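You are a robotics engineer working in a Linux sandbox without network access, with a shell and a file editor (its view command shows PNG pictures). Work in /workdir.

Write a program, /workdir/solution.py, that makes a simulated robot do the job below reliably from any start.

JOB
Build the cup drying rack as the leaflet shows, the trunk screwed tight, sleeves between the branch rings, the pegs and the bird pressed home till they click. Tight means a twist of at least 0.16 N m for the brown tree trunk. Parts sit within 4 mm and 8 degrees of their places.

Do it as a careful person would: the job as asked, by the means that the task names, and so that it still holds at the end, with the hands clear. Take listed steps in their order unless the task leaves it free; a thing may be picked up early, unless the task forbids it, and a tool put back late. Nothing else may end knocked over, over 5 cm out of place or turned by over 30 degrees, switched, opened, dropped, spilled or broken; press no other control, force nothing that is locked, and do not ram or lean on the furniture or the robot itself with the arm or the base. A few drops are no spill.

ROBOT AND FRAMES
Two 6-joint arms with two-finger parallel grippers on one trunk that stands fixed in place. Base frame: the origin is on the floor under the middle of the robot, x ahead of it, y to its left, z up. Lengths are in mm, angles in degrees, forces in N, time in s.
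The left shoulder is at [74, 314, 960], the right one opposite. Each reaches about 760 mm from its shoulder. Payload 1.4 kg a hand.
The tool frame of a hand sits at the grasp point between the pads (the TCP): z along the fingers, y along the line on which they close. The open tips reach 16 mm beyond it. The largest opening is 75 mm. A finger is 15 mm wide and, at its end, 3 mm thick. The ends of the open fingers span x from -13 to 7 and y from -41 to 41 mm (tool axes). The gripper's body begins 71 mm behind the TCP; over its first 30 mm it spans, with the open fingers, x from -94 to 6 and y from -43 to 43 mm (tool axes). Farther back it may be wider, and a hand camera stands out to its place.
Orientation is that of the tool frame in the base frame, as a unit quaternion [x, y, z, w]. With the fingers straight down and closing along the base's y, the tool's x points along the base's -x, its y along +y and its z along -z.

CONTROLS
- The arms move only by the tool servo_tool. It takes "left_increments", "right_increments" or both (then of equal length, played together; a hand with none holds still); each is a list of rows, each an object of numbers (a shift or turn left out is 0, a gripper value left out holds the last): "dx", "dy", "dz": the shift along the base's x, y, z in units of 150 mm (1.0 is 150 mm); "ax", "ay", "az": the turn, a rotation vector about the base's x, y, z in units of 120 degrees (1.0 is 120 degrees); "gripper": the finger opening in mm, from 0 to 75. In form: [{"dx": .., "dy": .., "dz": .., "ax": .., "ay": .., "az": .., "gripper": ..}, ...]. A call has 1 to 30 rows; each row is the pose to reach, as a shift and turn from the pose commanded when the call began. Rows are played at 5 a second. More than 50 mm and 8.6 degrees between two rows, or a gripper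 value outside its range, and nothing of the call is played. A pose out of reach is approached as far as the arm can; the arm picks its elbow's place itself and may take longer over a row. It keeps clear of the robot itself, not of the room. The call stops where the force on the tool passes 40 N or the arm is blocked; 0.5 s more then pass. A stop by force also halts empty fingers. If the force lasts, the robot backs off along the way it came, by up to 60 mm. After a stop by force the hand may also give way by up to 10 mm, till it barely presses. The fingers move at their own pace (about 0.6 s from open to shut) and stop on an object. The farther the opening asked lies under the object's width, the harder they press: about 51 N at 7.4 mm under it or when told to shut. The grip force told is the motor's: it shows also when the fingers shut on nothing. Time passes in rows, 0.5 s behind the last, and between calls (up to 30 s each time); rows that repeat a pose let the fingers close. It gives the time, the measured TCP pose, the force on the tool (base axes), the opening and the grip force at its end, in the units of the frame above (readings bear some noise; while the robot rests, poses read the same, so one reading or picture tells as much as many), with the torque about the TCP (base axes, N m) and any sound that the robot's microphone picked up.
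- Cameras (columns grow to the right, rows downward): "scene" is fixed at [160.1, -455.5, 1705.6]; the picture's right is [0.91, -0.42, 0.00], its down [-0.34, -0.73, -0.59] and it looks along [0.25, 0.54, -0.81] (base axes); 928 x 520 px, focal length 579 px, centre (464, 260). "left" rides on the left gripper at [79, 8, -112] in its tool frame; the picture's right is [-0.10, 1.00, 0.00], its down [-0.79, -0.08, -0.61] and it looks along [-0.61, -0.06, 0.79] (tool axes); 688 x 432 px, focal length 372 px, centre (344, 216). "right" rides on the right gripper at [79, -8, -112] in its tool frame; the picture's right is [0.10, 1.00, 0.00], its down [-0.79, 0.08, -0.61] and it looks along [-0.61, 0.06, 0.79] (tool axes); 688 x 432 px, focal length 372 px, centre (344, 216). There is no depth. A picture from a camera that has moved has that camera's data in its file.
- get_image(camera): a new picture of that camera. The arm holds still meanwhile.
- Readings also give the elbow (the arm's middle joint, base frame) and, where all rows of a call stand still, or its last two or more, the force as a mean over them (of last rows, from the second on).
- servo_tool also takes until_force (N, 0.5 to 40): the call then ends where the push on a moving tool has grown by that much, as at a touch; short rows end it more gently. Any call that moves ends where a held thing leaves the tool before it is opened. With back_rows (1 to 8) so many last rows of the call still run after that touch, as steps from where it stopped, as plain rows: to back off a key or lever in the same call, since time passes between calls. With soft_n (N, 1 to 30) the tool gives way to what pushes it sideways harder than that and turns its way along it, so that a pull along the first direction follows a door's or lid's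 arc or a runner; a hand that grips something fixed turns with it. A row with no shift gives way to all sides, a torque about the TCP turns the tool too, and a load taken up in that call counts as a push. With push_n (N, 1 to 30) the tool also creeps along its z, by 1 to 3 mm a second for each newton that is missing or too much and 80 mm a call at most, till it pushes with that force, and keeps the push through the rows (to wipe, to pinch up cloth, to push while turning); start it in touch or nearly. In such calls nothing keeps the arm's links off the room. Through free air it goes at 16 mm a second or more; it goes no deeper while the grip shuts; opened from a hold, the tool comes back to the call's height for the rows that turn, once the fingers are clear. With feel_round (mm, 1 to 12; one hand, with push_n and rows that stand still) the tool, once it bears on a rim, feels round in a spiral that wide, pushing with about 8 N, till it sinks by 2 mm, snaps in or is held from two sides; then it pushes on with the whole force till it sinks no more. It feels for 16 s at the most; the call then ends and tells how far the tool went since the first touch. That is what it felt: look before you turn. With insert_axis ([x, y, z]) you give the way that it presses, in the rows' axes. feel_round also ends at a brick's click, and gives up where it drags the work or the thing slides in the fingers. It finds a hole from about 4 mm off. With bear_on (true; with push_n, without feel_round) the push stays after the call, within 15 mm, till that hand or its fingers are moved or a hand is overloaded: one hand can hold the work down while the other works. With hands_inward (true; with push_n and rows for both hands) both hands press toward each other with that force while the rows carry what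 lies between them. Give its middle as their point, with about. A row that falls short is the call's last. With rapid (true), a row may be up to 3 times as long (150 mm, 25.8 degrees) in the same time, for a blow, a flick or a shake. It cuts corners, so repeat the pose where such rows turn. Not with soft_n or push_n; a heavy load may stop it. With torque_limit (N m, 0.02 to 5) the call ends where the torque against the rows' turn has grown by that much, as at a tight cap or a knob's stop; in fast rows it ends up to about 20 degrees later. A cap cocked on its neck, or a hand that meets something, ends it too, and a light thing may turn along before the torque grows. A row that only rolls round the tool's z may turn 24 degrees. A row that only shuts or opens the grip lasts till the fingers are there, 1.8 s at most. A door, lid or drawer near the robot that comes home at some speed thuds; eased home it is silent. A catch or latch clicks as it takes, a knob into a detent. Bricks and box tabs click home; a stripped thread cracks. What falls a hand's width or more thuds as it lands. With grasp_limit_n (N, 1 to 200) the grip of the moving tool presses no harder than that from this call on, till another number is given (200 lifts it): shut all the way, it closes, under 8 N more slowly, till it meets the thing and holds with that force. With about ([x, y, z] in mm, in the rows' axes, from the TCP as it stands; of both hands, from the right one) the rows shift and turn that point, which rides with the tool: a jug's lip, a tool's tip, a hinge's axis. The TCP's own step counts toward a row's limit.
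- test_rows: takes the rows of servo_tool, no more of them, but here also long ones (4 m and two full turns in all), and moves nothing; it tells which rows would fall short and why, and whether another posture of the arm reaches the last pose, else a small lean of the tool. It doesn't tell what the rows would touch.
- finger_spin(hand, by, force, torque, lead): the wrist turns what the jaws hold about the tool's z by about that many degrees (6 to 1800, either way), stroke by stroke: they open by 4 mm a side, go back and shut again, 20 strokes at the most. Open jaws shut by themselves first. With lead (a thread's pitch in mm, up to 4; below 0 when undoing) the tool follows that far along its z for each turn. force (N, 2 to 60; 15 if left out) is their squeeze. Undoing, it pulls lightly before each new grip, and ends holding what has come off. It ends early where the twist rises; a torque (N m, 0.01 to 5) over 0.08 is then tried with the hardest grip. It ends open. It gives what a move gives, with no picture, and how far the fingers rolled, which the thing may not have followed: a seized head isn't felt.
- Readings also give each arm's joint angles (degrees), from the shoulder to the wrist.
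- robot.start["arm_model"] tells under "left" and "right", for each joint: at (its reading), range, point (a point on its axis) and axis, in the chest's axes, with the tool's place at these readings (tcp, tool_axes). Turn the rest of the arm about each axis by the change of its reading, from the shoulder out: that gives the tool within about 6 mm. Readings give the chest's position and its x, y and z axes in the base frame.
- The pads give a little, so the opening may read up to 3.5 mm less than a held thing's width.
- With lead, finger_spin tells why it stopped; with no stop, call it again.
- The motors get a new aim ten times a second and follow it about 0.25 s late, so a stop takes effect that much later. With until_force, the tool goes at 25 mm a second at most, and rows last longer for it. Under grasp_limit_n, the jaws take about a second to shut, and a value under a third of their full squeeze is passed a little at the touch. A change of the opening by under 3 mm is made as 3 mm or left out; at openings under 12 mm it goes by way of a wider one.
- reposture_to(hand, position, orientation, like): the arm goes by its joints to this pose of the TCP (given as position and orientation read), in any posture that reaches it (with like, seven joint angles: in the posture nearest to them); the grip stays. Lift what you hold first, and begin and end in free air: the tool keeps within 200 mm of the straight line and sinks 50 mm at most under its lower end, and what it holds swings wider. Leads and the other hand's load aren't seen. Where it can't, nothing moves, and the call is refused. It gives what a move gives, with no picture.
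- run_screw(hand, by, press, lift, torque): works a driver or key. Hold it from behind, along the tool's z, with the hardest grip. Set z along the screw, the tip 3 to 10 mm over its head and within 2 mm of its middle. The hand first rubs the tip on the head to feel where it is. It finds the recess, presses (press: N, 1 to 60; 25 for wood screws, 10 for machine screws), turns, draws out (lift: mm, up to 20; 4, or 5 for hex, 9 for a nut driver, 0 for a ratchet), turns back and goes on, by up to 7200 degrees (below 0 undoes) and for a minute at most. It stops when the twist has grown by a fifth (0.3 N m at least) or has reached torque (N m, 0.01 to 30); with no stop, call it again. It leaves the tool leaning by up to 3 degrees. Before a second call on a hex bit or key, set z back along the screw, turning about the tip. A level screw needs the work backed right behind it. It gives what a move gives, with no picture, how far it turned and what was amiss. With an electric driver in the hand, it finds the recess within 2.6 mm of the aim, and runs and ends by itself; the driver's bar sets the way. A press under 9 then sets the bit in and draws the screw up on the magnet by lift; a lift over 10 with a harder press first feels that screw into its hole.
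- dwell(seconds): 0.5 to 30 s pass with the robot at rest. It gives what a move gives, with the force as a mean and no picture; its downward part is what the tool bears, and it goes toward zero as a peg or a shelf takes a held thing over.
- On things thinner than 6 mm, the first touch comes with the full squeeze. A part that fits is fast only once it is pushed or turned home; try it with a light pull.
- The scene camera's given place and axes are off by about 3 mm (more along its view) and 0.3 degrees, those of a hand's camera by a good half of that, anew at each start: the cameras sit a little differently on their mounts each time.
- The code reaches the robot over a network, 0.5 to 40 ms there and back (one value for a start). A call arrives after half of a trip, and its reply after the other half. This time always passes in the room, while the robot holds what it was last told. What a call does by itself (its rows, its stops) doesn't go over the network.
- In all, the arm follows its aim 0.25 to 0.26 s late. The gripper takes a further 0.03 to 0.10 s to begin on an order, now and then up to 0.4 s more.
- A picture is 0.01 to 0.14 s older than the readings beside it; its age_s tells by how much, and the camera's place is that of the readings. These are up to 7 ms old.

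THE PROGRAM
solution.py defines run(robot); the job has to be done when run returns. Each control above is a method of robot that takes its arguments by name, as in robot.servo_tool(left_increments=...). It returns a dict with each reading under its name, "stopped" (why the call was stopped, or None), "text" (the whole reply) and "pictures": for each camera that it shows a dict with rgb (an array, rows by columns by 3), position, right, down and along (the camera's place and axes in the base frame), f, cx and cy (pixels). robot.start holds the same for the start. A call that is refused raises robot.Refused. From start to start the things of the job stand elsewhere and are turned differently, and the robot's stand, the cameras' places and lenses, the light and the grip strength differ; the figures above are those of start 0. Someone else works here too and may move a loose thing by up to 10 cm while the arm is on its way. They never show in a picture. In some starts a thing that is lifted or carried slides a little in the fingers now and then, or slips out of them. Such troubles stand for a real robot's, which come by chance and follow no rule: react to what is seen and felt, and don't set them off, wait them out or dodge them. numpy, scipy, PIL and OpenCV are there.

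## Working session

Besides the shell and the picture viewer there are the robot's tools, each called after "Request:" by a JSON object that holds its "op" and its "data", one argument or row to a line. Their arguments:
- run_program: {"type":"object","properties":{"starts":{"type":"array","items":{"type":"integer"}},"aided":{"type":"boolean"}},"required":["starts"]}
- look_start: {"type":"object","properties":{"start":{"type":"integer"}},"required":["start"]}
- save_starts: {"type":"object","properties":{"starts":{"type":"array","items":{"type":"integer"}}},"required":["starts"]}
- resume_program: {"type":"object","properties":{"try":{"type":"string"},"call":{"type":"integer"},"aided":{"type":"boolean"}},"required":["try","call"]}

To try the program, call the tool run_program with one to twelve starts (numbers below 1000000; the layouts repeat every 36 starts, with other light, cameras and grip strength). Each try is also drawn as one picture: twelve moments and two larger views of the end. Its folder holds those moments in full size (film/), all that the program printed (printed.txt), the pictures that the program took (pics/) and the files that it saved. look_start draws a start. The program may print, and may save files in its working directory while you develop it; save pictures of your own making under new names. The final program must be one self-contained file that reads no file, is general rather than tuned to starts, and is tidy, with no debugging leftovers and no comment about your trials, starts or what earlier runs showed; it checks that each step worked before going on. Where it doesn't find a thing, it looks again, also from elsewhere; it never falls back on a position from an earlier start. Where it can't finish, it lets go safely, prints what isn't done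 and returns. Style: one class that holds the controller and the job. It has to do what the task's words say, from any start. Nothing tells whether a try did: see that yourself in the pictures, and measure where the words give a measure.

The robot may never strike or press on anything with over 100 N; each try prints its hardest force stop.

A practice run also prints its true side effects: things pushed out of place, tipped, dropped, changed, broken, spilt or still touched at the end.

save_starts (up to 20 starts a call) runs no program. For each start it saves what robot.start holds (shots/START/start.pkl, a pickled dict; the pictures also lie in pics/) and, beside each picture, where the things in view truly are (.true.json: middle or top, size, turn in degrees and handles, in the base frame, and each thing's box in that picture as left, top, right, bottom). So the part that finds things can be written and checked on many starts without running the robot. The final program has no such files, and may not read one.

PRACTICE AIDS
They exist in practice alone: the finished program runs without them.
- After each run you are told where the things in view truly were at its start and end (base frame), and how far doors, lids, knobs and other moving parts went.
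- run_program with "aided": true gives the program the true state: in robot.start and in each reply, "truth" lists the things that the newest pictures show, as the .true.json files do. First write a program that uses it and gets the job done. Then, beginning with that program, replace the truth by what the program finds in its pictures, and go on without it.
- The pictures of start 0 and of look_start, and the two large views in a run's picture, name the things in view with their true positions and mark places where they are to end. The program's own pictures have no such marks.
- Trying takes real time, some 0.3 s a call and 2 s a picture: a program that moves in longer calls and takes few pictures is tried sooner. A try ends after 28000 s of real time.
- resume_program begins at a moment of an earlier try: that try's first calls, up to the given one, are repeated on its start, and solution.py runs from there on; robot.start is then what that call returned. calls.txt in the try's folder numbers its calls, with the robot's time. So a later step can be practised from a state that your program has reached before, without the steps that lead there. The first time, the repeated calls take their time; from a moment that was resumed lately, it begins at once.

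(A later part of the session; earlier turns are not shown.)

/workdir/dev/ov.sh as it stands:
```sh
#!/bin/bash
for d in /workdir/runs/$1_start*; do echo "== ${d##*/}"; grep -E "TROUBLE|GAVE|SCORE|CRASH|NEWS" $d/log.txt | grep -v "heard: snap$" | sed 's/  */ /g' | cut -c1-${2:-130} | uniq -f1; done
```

```bash
cd /workdir && dev/ov.sh 057 | cut -c1-170; awk '/CHECKPOINT step 1 /,/CHECKPOINT step 5 /' runs/057_start1046/log.txt | sed 's/  */ /g' | cut -c1-170 | head -150
```

```text
== 057_start1019
 324 NEWS heard: snap stopped in row 7 (left hand): the arm was blocked; the commanded pose is now the measured one
 904 SCORE 16 ok [] g0 o0 p0
== 057_start1020
 99 TROUBLE a pose is out of the right arm's reach
 908 SCORE 16 ok [] g0 o0 p2
== 057_start1021
 809 SCORE 16 ok [] g-1 o-1 p-1
== 057_start1024
 828 SCORE 16 ok [] g1 o0 p0
== 057_start1025
 823 SCORE 16 ok [] g0 o0 p1
== 057_start1027
 807 SCORE 16 ok [] g0 o1 p-2
== 057_start1029
 642 TROUBLE the fingers missed the green ring
 868 SCORE 16 ok [] g0 o-1 p-2
== 057_start1030
 126 TROUBLE the trunk was not seen on its stud
 513 TROUBLE the hoop was not where it had been
 933 SCORE 16 ok [] g0 o0 p2
== 057_start1033
 821 SCORE 16 ok [] g0 o0 p1
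== 057_start1045
 353 NEWS heard: snap stopped in row 6 (left hand): the arm was blocked; the commanded pose is now the measured one
 431 TROUBLE the base was lost from sight
 920 SCORE 16 ok [] g0 o0 p0
== 057_start1046
 239 NEWS stopped in row 15 (left hand): the held thing left the tool; the commanded pose is now the measured one
 239 TROUBLE the left arm stopped short (stopped in row 15 (left hand): the held thing left the tool; the commanded pose is now th
 272 NEWS left hand out of reach, approached as far as the arm can: row 1 (row 1: the arm can't take that pose from this posture; 
 272 TROUBLE the left arm stopped short (out of reach)
 335 NEWS heard: pop, thud
 336 TROUBLE the base was not where it had been
 501 TROUBLE the yellow peg would not go in
1250 SCORE 16 BAD ['yellow [120, 10, -32] y0 t92'] g0 o0 p0
== 057_start1047
 893 SCORE 16 ok [] g1 o1 p1
 200 CHECKPOINT step 1 t=505
 200 plan yellow peg [541. 271. 749.] worth 18.4 margin 11.9
 200 take yellow peg [541. 271. 749.] tilt 25 z 47 [-3. 43. 90. 23. 1. 2.]
 203 seen 0.99/98 [ 2.6 -4.3 0.8 0.4 0.3 0. ]
 206 grip 10.5 off [-1.2 0.8 -0.3 0. -0.3 -0.1] moved [ 0.1 -0.3 0.1]
 209 lifted held 1.00/69 by [ 0.4 -0.1 -0.3 -0.2 -0.5 0.2]
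 209 enter margin 11.3 [-44. 61. 52. 42. 1. 2.]
 211 at [ 58. -18.7 26.8] lean 0.8 held 0.97/68 by [-0. 0. 0. 0.5 -0. -0.3] base 0.96/173 by [ 2.8 -0.1 0.4 -0.5 0.1 -0.1]
 215 at [ 72.4 -61.6 10.2] lean 0.4 held 0.94/65 by [-0.2 -0.1 0. 0.1 0.3 0. ] base 0.96/131 by [-1.5 -0.7 -0. -0.1 0. -0.1]
 219 lined up in 4 [0.3 0.2 0.1] from 2.5 [[-0.2, -0.2, nan], [-0.4, 0.1, nan], [-0.3, nan, nan], [0.1, 0.3, nan]]
 220 dropped [ 69.8 -58.5 -1.6]
 223 at [ 70. -59.7 -6.5] lean 1.4 held 0.91/50 by [ 0.4 -0. -0.3 -0.4 0. 0. ] base 0.92/151 by [ 2. 3.4 -1.2 0.3 -0.2 -0.1]
 224 NEWS heard: snap
 226 IN yellow peg attempt (0, 0) []
 229 CHECK yellow peg 0.94/96 [-0.1 -0. 0.3] lean 0.7 yaw 0.1 click True base 0.94/120 by [ 1.9 -0.5 1.4 -0.4 0. 0. ]
 229 CHECKPOINT step 2 t=550
 229 plan yellow peg [541. 116. 749.] worth 18.4 margin 9.8
 229 take yellow peg [541. 116. 749.] tilt 25 z 47 [-21. 50. 77. 28. -3. -6.]
 232 seen 1.00/101 [ 1.7 2.5 0.7 0.6 0.1 -0. ]
 235 grip 10.5 off [-1. -0.2 -0.7 -0. -0.3 -0.1] moved [0.2 0.5 0.7]
 238 lifted held 0.97/67 by [ 0.5 -0.4 -0. -0.4 -0.6 0.1]
 238 enter margin 14.1 [-43. 49. 73. 32. -1. -2.]
 239 NEWS stopped in row 15 (left hand): the held thing left the tool; the commanded pose is now the measured one
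 239 STOP lead [ 0. 1.5 1. -1.5 1. 0.8] [-0.4, 0.2, 2.1]
 239 TROUBLE the left arm stopped short (stopped in row 15 (left hand): the held thing left the tool; the commanded pose is now the measured one)
 239 CHECKPOINT trouble t=572
 243 search base 1.00 314 [369.89 -76.22 765.78 -0.05 0.1 33.61]
 243 gap 12.073249397325696
 243 base off [ 0.11 -5.78 0. ] 3.4791702429848215
 243 plan yellow peg [540. 222. 749.] worth 18.3 margin 9.2
 243 take yellow peg [540. 222. 749.] tilt 25 z 47 [-10. 44. 88. 24. -4. -9.]
 245 seen 1.00/100 [ 3.9 -2.5 0.3 0.4 0.1 0. ]
 250 grip 10.8 off [ 5.4 0.1 2.9 -0.2 0.5 0.1] moved [-0.1 -0.6 0. ]
 253 lifted held 0.87/47 w0.87 by [ 0.2 0.1 0.2 -0. -0.4 -0. ]
 253 enter margin 10.8 [-43. 49. 75. 32. -1. -2.]
 255 at [ 64.2 -18. 27. ] lean 0.9 held 0.88/46 by [ 0.1 0.1 0.1 0.5 -0.2 -0.1] base 0.96/169 by [ 1.5 -3.1 -0.4 -0.5 0. 0.3]
 259 at [ 69. -25.6 11.6] lean 1.0 held 0.98/52 by [ 0. 0. 0. 0. -0. -0.] base 0.96/154 by [ 1.2 0.7 0.1 -0. -0.1 -0. ]
 261 lined up in 2 [-0.4 0. -0.2] from 2.4 [[-0.1, 0.1, nan], [nan, -0.2, nan]]
 262 dropped [ 69. -19.1 -1.2]
 265 at [ 69.6 -18.7 -5.1] lean 1.5 held 0.89/34 by [-0.2 -0. -0.1 -0.1 0.4 0.1] base 0.94/153 by [-1. 1.8 -1.6 0.4 -0.3 -0. ]
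 266 NEWS heard: snap
 267 IN yellow peg attempt (0, 0) []
 270 CHECK yellow peg 0.91/94 [-0.3 0.1 0.9] lean 0.3 yaw 0.1 click True base 0.94/140 by [-0.5 -0.7 1. -0.3 -0.1 -0.1]
 270 CHECKPOINT step 3 t=622
 270 plan yellow peg [541. 169. 749.] worth 17.9 margin 9.5
 270 take yellow peg [541. 169. 749.] tilt 30 z 47 [-15. 43. 91. 16. -0. -0.]
 272 NEWS left hand out of reach, approached as far as the arm can: row 1 (row 1: the arm can't take that pose from this posture; short by 0.0 mm and 3.0 degrees)
 272 STOP lead [ 0. -1.7 1. -1.8 1.2 0.8] [0.2, -0.1, -0.4]
 272 TROUBLE the left arm stopped short (out of reach)
 272 CHECKPOINT trouble t=627
 278 search base 1.00 293 [370.35 -75.79 765.77 0.04 0.15 33.75]
 278 gap 12.073249397325696
 278 base off [-0.35 -6.21 0. ] 3.340143430041053
 278 plan yellow peg [541. 169. 749.] worth 17.9 margin 9.5
 278 take yellow peg [541. 169. 749.] tilt 30 z 47 [-15. 43. 91. 16. -0. -0.]
 280 seen 0.99/107 [ 1.9 -0.9 0.7 0.2 0.2 0. ]
 285 grip 10.5 off [ 5.9 0.8 5.1 -0.1 0.6 0. ] moved [ 0.1 -1.4 0.2]
 288 lifted held 1.00/55 by [ 0.5 0.2 -0.3 -0.1 -0.5 0.2]
 288 enter margin 8.9 [-39. 40. 94. 20. 13. 24.]
 290 at [79. 62.4 29.6] lean 0.6 held 0.93/52 by [-0.8 0.1 0.5 0.3 0.3 -0.3] base 1.00/322 by [-0.4 -1.8 -0.7 -0.1 -0.1 -0. ]
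 294 at [69. 15.4 8.5] lean 1.9 held 1.00/56 by [ 0.3 -0. -0.1 0. -0.2 0.1] base 0.99/253 by [ 1.1 -0.1 0.4 -0. -0. 0.1]
 306 lined up in 12 [0.6 0.2 0.1] from 2.4 [[-0.5, 0.1, -0.7], [-0.7, 0.3, -0.3], [0.1, 0.2, nan], [-0.4, nan, nan], [-0.3, nan, nan], [0.6, 0.1, nan], [0.2, nan, nan], [
 307 dropped [69.6 21. -2.1]
 310 at [70.1 20.8 -6.1] lean 1.1 held 0.89/33 by [ 0. -0.2 -0.2 -0. 0. 0. ] base 0.97/255 by [ 2.2 2.2 -2. 0.5 -0.2 0.3]
 311 NEWS heard: snap
 313 IN yellow peg attempt (0, 0) []
 316 CHECK yellow peg 0.93/102 [-0.4 0.1 0.3] lean 1.0 yaw 0.1 click True base 0.99/221 by [ 0.6 -0.8 0.7 -0.2 0. 0.1]
 316 CHECKPOINT step 4 t=701
 325 plan yellow peg [437. -32. 765.] worth 15.8 margin 2.7
 325 take yellow peg [437. -32. 765.] tilt 25 z 47 [-40. 47. 78. 33. 12. 28.]
 327 seen 0.85/81 [ 1.1 -13.5 -1.7 -0.9 0.2 0. ]
 331 grip 10.8 off [-0.3 0.5 0.2 -0.2 -0.3 -0. ] moved [-0.3 -0.8 0.5]
 334 lifted held 0.67/18 w0.87 SLID by [-0.1 -0.1 -3.6 -1.5 -0.5 0.5]
 334 enter margin 11.3 [-41. 34. 99. 22. 0. 1.]
 335 NEWS heard: pop, thud
 336 at [62.5 96.5 25. ] lean 2.3 held 0.94/64 by [ 2.5 -3.2 -0.5 -2.1 -1.3 -0.4] base 0.05/13 by [0. 0. 0. 0. 0. 0.]
 336 TROUBLE the base was not where it had been
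 336 CHECKPOINT trouble t=735
 340 search base 1.00 203 [352.12 -4.82 772.09 1.52 -3.94 60.51]
 340 gap 12.073249397325696
 340 base off [ 17.88 -77.18 0. ] -23.47432413069808
 340 gap 12.073249397325696
 340 haul right 12 of 12 tilt 15
 346 search base 0.99 301 [351.57 -6.68 774.43 1.21 -3.91 60.7 ]
 346 base off [ 18.43 -75.32 0. ] -23.670198515675054
 346 gap 12.073249397325696
 346 haul right 12 of 12 tilt 15
 351 search base 1.00 303 [351.24 -6.85 774.06 1.25 -3.82 60.67]
 351 base off [ 18.76 -75.15 0. ] -23.63283129636517
 351 gap 12.073249397325696
 351 haul right 12 of 12 tilt 15
 359 hauled, off by [ 0.3 8.1 0.1 0.4 -0.5 3.3]
 364 search base 1.00 279 [422.63 -77.46 765.68 -0.23 0.24 40.91]
 364 enter margin 10.4 [-37. 42. 86. 31. 1. 2.]
 367 at [55.2 97.8 25.7] lean 1.2 held 0.97/64 by [-0.6 -0.3 0.2 -0.5 0.3 0.3] base 1.00/279 by [ 1.8 -0.2 -0. -0.2 -0.1 0.1]
 371 at [71.4 54.7 10.6] lean 1.1 held 1.00/67 by [ 0.1 -0.2 -0.1 -0.2 -0.1 -0.1] base 0.98/251 by [ 0.9 1.1 -0.2 0. -0.1 -0.2]
 372 lined up in 1 [-0.1 -0.3 0.1] from 1.2 [[-0.1, nan, nan]]
 373 dropped [70.7 58. 5.6]
 376 at [71. 57.9 6.4] lean 0.4 held 0.92/61 by [ 0. -0.1 -0.1 -0.1 0. 0. ] base 0.98/249 by [ 0.2 1.5 -1.8 0.3 -0.1 0. ]
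 376 MISS yellow peg attempt (0, 0) []
 381 at [71.9 61.2 7.5] lean 0.7 held 0.93/62 by [-0.1 0.3 0.1 0.3 0.1 0.1] base 0.99/251 by [-0.8 -0.1 0. -0. 0.1 -0.1]
 385 lined up in 4 [-0.6 -0. -0.2] from 4.4 [[0.0, -0.3, nan], [0.4, -0.4, nan], [-0.1, -0.2, nan], [nan, -0.2, nan]]
 386 at [71.5 56.6 8. ] lean 0.5 held 0.97/65 by [ 0.1 -0.2 -0.1 -0.2 -0.1 -0. ] base 1.00/255 by [-0. -0.7 0.2 -0.1 0. 0.2]
 390 lined up in 4 [-0.4 -0.2 0.1] from 0.8 [[-0.1, -0.1, nan], [-0.0, nan, nan], [nan, -0.1, nan], [nan, -0.0, nan]]
 391 dropped [71.1 57.8 5.6]
 394 at [70.7 57. 6.3] lean 0.4 held 0.91/59 by [-0. -0.1 -0.1 -0. 0. 0. ] base 0.99/252 by [ 1. 2. -2. 0.4 -0.3 -0.1]
 394 MISS yellow peg attempt (0, 0) []
 399 at [69.7 56.5 9.7] lean 0.8 held 0.94/62 by [ 0. -0. -0.1 -0. -0. -0. ] base 1.00/262 by [ 0.2 0.6 -0.4 0.1 -0. -0.2]
 403 lined up in 4 [ 0.5 -0.3 -0. ] from 1.2 [[0.4, -0.1, nan], [0.3, 0.2, nan], [-0.3, nan, nan], [0.2, nan, nan]]
 404 dropped [70.1 58.7 5.7]
 407 at [69.8 58.5 6.2] lean 0.4 held 0.87/58 by [-0. 0. -0. 0.1 0.1 0. ] base 0.99/251 by [ 1.3 1.3 -1.6 0.3 -0.2 0.2]
 407 MISS yellow peg attempt (0, 0) []
 412 at [70.8 55.9 10.5] lean 0.9 held 0.88/59 by [ 0.1 -0.1 -0.1 -0. -0. -0. ] base 1.00/258 by [ 0.3 -0.6 0.2 -0.2 0. 0.1]
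 415 lined up in 3 [-0.2 0. -0. ] from 1.5 [[0.2, 0.0, -0.0], [-0.3, nan, nan], [-0.1, nan, nan]]
 416 dropped [71.1 56.8 5.6]
 419 at [70.8 56.1 6.1] lean 0.7 held 0.91/60 by [-0. -0. -0. 0. 0.1 0. ] base 0.98/250 by [ 0.9 2.3 -1.9 0.4 -0.2 0. ]
 419 MISS yellow peg attempt (-1.3, 0) []
 424 at [71.7 57. 9. ] lean 1.0 held 0.91/60 by [ 0. 0. -0. 0. 0. 0.] base 0.99/252 by [ 0. 0.4 -0. 0.1 -0. -0.1]
 425 lined up in 1 [0. 0.6 0.1] from 1.3 [[-0.1, -0.2, nan]]
 426 dropped [70.8 59.2 5.4]
 429 at [71. 61.1 7.8] lean 2.0 held 0.88/59 by [-0.7 2.3 2. 2.4 0.7 -0.1] base 1.00/255 by [ 0.7 1.7 -1.9 0.4 -0.2 0.1]
 429 MISS yellow peg attempt (1.3, 0) []
 434 at [72.9 53.9 10.3] lean 2.8 held 0.93/62 by [ 0.5 -1.4 -1.3 -1.7 -0.7 -0.1] base 0.98/251 by [-0.7 -0.1 0. -0. -0.1 -0. ]
 436 lined up in 2 [-0.4 0.3 0.3] from 3.7 [[-0.5, -0.1, nan], [-0.1, nan, nan]]
 437 at [70.4 55.1 9.8] lean 2.8 held 0.97/66 by [ 0.1 -0.3 -0.1 -0.4 -0.2 -0.1] base 0.99/265 by [-0.6 -0.1 0.1 -0. 0. -0. ]
 444 lined up in 7 [ 0.6 -0.4 0.2] from 1.1 [[-0.2, nan, 0.3], [-0.2, -0.2, nan], [-0.2, -0.0, nan], [-0.3, -0.1, nan], [0.3, nan, nan], [0.0, 0.0, nan], [nan, 0.0, nan]]
 445 dropped [69.3 58.4 5.5]
 448 at [68.9 57.9 6.1] lean 2.2 held 0.88/61 by [-0. -0.1 -0.1 0. 0. 0. ] base 0.99/259 by [ 2.3 1.9 -1.8 0.4 -0.2 0.2]
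 448 MISS yellow peg attempt (0, 1.3) []
 453 at [72.7 57.2 12. ] lean 1.0 held 0.96/65 by [ 0.1 -0.2 -0.1 -0.1 -0. 0. ] base 0.99/256 by [-0.7 0.1 0.1 0. 0.1 -0.1]
 454 lined up in 1 [-0.3 -0. -0.4] from 1.8 [[-0.1, 0.1, nan]]
 455 dropped [72.8 58. 5.6]
 458 at [70.8 57.6 6.4] lean 0.6 held 0.94/62 by [-0.2 0.3 0.2 0.2 0.1 0.1] base 0.99/252 by [ 2.9 1.7 -2. 0.4 -0.2 0.3]
 458 MISS yellow peg attempt (0, -1.3) []
 463 at [72.1 53.8 8. ] lean 1.2 held 0.91/63 by [ 0.1 -0.3 -0.1 -0.2 -0.1 -0. ] base 1.00/249 by [-0. 0.1 -0.1 0. -0. 0. ]
 465 lined up in 2 [ 0.2 0.1 -0.1] from 1.0 [[-0.0, -0.2, nan], [nan, -0.0, nan]]
 466 dropped [70.4 55.1 5.7]
 469 at [70.1 55.4 6.3] lean 0.5 held 0.94/65 by [-0.1 0.4 0. 0.4 0.1 0. ] base 0.98/247 by [ 2.8 1.5 -2.1 0.3 -0.3 0.3]
 469 MISS yellow peg attempt (-2.6, 0) []
 474 at [70.4 59. 9.3] lean 1.0 held 0.96/64 by [ 0.1 -0.1 0. -0.1 -0.1 -0. ] base 0.99/256 by [ 1.1 -0.1 -0.1 -0. -0. 0.1]
 474 lined up in 0 [ 0.2 -0.2 0.2] from 0.3 []
 475 dropped [70. 61. 5.7]
 478 at [70. 60.8 6.2] lean 0.4 held 0.94/62 by [-0.1 0.1 0. 0.2 0.2 0.1] base 1.00/256 by [ 1.6 1.7 -1.6 0.4 -0.2 0.1]
 478 MISS yellow peg attempt (2.6, 0) []
 483 at [71.6 55.4 9.3] lean 0.5 held 0.92/61 by [ 0.1 -0.3 -0.1 -0.2 -0.1 0. ] base 0.99/256 by [-0.6 0.2 0.2 -0. 0.1 -0.1]
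 490 lined up in 7 [ 0.5 -0.5 -0. ] from 2.1 [[0.2, 0.1, nan], [0.1, nan, nan], [-0.1, nan, nan], [-0.2, nan, nan], [-0.2, nan, nan], [0.2, 0.2, nan], [0.2, -0.1, nan]]
 491 dropped [71. 55.9 5.6]
 500 at [70.2 55.8 6.1] lean 0.5 held 0.97/64 by [ 0. -0.1 -0. -0. -0. 0. ] base 0.99/252 by [ 2.6 1.5 -2. 0.4 -0.3 0.3]
 500 MISS yellow peg attempt (-3, 0) [0.7, 1.3, 1.4, 1.6, 1.9, 2.1, 2.5]
 501 TROUBLE the yellow peg would not go in
```

```bash
cd /workdir && awk 'NR>1 && $1>=500 && $1<=800' runs/057_start1046/log.txt | grep -vE " at \[|lined up|dropped" | sed 's/  */ /g' | cut -c1-150 | head -40; echo; echo "whole runs with logs:"; grep -l "CHECKPOINT end" runs/*/log.txt | while read f; do n=$(grep -c "CHECKPOINT step" $f); [ $n -ge 10 ] && echo $f; done | wc -l; grep -c " take " runs/*/log.txt | awk -F: '{s+=$2} END {print "takes", s}'; for f in $(grep -lE "left the tool|slipped out" runs/*/log.txt); do echo "$f: $(grep -E " take |NEWS.*left the tool|TROUBLE.*slipped out" $f | grep -B1 -E "left the tool|slipped out" | sed 's/  */ /g' | cut -c1-60 | tr '\n' '|')"; done; grep -c SLID runs/05[37]*/log.txt | tr '\n' ' ' | sed 's/runs.//g; s/.log.txt//g'
```

```text
 500 MISS yellow peg attempt (-3, 0) [0.7, 1.3, 1.4, 1.6, 1.9, 2.1, 2.5]
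 501 TROUBLE the yellow peg would not go in
 501 CHECKPOINT trouble t=1034
 504 search base 1.00 302 [423.97 -75.44 765.19 0.14 -0.29 40.73]
 504 gap 12.073249397325696
 504 base off [-53.97 -6.56 0. ] -3.637988425625224
 504 haul right 6 of 6 tilt 15
 512 hauled, off by [10.5 -9. 1.1 -1.3 -2.5 1.5]
 517 search base 1.00 235 [382.25 -86.22 766.01 -0.39 0.39 38.88]
 517 base off [-12.25 4.22 0. ] -1.7938550712265453
 517 enter margin 9.8 [-41. 37. 94. 28. -0. 0.]
 533 MISS yellow peg attempt (0, 0) []
 543 MISS yellow peg attempt (0, 0) []
 556 MISS yellow peg attempt (0, 0) []
 565 MISS yellow peg attempt (-1.3, 0) []
 575 MISS yellow peg attempt (1.3, 0) []
 588 MISS yellow peg attempt (0, 1.3) []
 598 MISS yellow peg attempt (0, -1.3) []
 610 MISS yellow peg attempt (-2.6, 0) []
 622 MISS yellow peg attempt (2.6, 0) []
 645 MISS yellow peg attempt (-3, 0) [0.5, 1.0, 1.3, 1.5, 1.5, 1.8, 2.1]
 646 TROUBLE the yellow peg would not go in
 646 CHECKPOINT trouble t=1292
 649 search base 1.00 303 [385.16 -84.03 765.22 0.14 -0.36 38.65]
 649 gap 12.073249397325696
 649 base off [-15.16 2.03 0. ] -1.5637745758828885
 649 enter margin 9.8 [-41. 37. 94. 27. 0. 1.]
 665 MISS yellow peg attempt (0, 0) []
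 677 MISS yellow peg attempt (0, 0) []
 693 MISS yellow peg attempt (0, 0) []
 703 MISS yellow peg attempt (-1.3, 0) []
 712 MISS yellow peg attempt (1.3, 0) []
 724 MISS yellow peg attempt (0, 1.3) []
 738 MISS yellow peg attempt (0, -1.3) []
 747 MISS yellow peg attempt (-2.6, 0) []
 759 MISS yellow peg attempt (2.6, 0) []
 776 MISS yellow peg attempt (-3, 0) [0.6, 0.4, 0.9, 1.1, 1.4, 2.0, 2.3]
 777 TROUBLE the yellow peg would not go in
 777 CHECKPOINT trouble t=1505
 780 search base 1.00 308 [383.14 -85.07 765.01 0.08 -0.05 38.53]

whole runs with logs:
87
takes 1932
runs/039_start64/log.txt:  936 take pink ring [ 478. -205. 748.] tilt 35 z 19 [ 15. 32|1036 TROUBLE the pink ring slipped out|
runs/041_start57/log.txt:  624 take green ring [ 606. -141. 749.] tilt 30 z 21 [19. 65| 633 NEWS heard: thud stopped in row 6 (right hand): the hel|
runs/057_start1046/log.txt:  229 take yellow peg [541. 116. 749.] tilt 25 z 47 [-21. 50.| 239 NEWS stopped in row 15 (left hand): the held thing left|
053_start216:0 053_start217:0 053_start218:1 053_start219:2 053_start220:0 053_start221:1 053_start222:1 053_start225:2 053_start226:0 053_start227:1 053_start228:1 053_start237:1 057_start1019:4 057_start1020:2 057_start1021:1 057_start1024:0 057_start1025:1 057_start1027:3 057_start1029:2 057_start1030:0 057_start1033:0 057_start1045:0 057_start1046:3 057_start1047:6 
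```

```bash
cd /workdir && python3 - <<'EOF'
import cv2,glob,numpy as np
ims=[]
for n in (243,318,320,322,324,327,340,346):
    import os
    f=f'runs/057_start1046/o{n:04d}.jpg'
    if os.path.exists(f):
        im=cv2.imread(f); im=cv2.resize(im,(516,324)); cv2.putText(im,str(n),(3,18),0,0.6,(0,0,255),2); ims.append(im)
print([os.path.basename(f) for f in sorted(glob.glob('runs/057_start1046/o03[1-4]*.jpg'))])
while len(ims)%3: ims.append(ims[0]*0)
cv2.imwrite('/tmp/m.png',np.vstack([np.hstack(ims[k:k+3]) for k in range(0,len(ims),3)]))
EOF
```

```text
['o0310.jpg', 'o0316.jpg', 'o0319.jpg', 'o0321.jpg', 'o0323.jpg', 'o0325.jpg', 'o0327.jpg', 'o0334.jpg', 'o0336.jpg', 'o0340.jpg', 'o0346.jpg']
```

View /tmp/m.png

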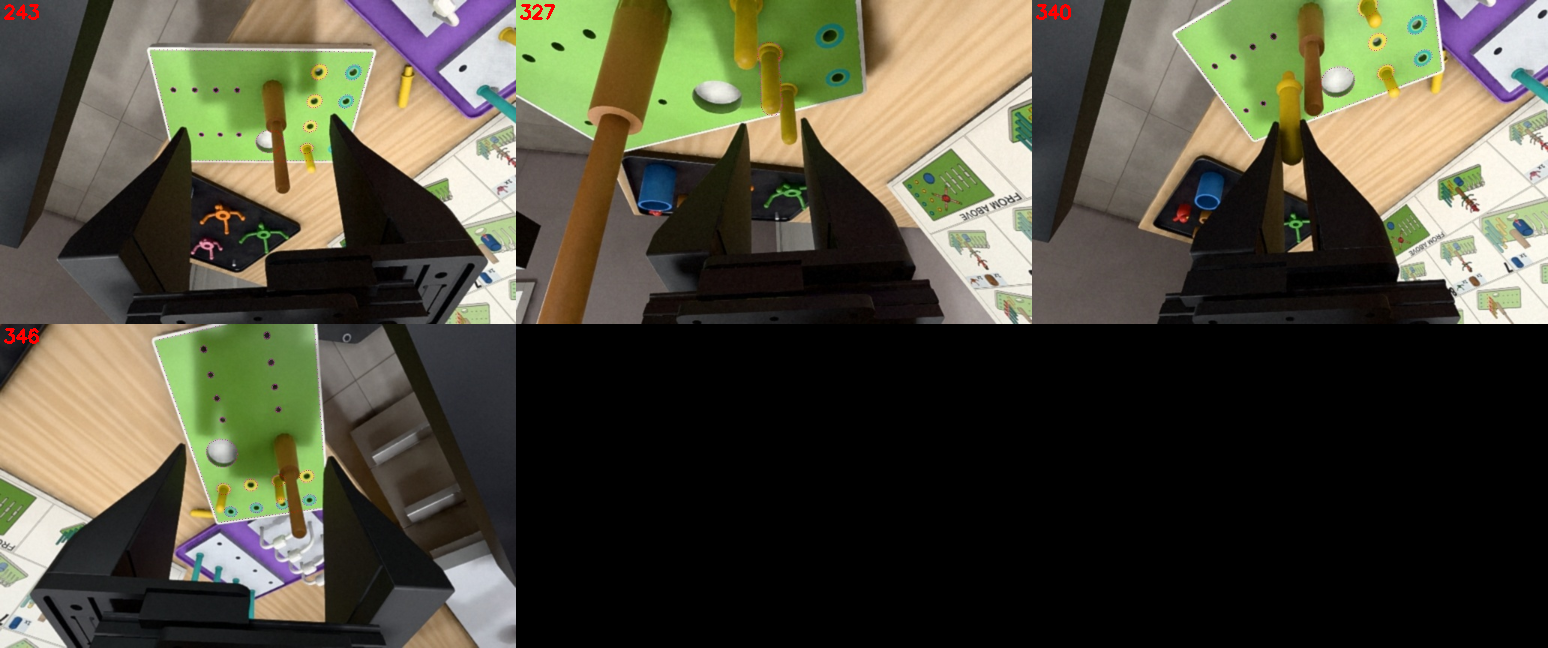

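```bash
cd /workdir; ls dev; wc -l dev/core.py dev/geo.py dev/shapes.py dev/vis.py dev/kit.py; cat dev/mk.sh dev/final.sh
```

```text
L.py
M.py
S.py
a1.py
a2.py
a3.py
b1.py
b2.py
b2out.pkl
b2out0.pkl
b3.py
b4.py
b5.py
b6.py
b7.py
b8.py
bench.pkl
core.py
core0.py
core_039.py
core_041.py
core_042.py
core_046.py
core_047.py
core_053.py
cr.py
dbg.py
e1.py
e10.py
e11.py
e12.py
e13.py
e14.py
e15.py
e16.py
e17.py
e18.py
e2.py
e20.py
e21.py
e22.py
e23.py
e24.py
e25.py
e3.py
e4.py
e5.py
e6.py
e7.py
e8.py
e9.py
ed.py
edge.py
ex.sh
f1.py
final.sh
final_v1.py
fx.sh
g1.py
g2.py
g3.py
g4.py
geo.py
h1.py
h2.py
h3.py
h4.py
h5.py
harness.py
kit.py
lay.py
lg.sh
lib0.py
load.py
m0.py
m1.py
mk.sh
ml.py
mont.py
ov.sh
p1.py
res5.pkl
shapefit.py
shapes.py
st.py
t1.py
t2.py
t3.py
t4.py
t5.py
t6.py
t7.py
t8.py
t9.py
vis.py
vis_042.py
vis_047.py
x1.py
  1170 dev/core.py
   168 dev/geo.py
   152 dev/shapes.py
   278 dev/vis.py
   110 dev/kit.py
  1878 total
#!/bin/bash
# mk.sh [folder call [stop]]
cd /workdir; cat dev/geo.py dev/shapes.py dev/vis.py dev/kit.py dev/core.py dev/dbg.py dev/harness.py > solution.py
if [ -n "$2" ]; then echo "
def run(robot):
    B = restore(robot, '$1', $2); B.stop = ${3:-99}; guarded(B, B.build)" >> solution.py
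else echo "
def run(robot):
    B = RackBuilder(Counted(robot)); B.stop = ${1:-99}; guarded(B, B.build)" >> solution.py; fi
python3 -c "exec(open('/workdir/solution.py').read())"
#!/bin/bash
cd /workdir; out=${1:-solution.py}
{ cat dev/geo.py dev/shapes.py dev/vis.py dev/kit.py; grep -v '#dbg$' dev/core.py; printf '\n\ndef run(robot):\n    RackBuilder(robot).build()\n'; } > $out
python3 -c "exec(open('$out').read())"
```

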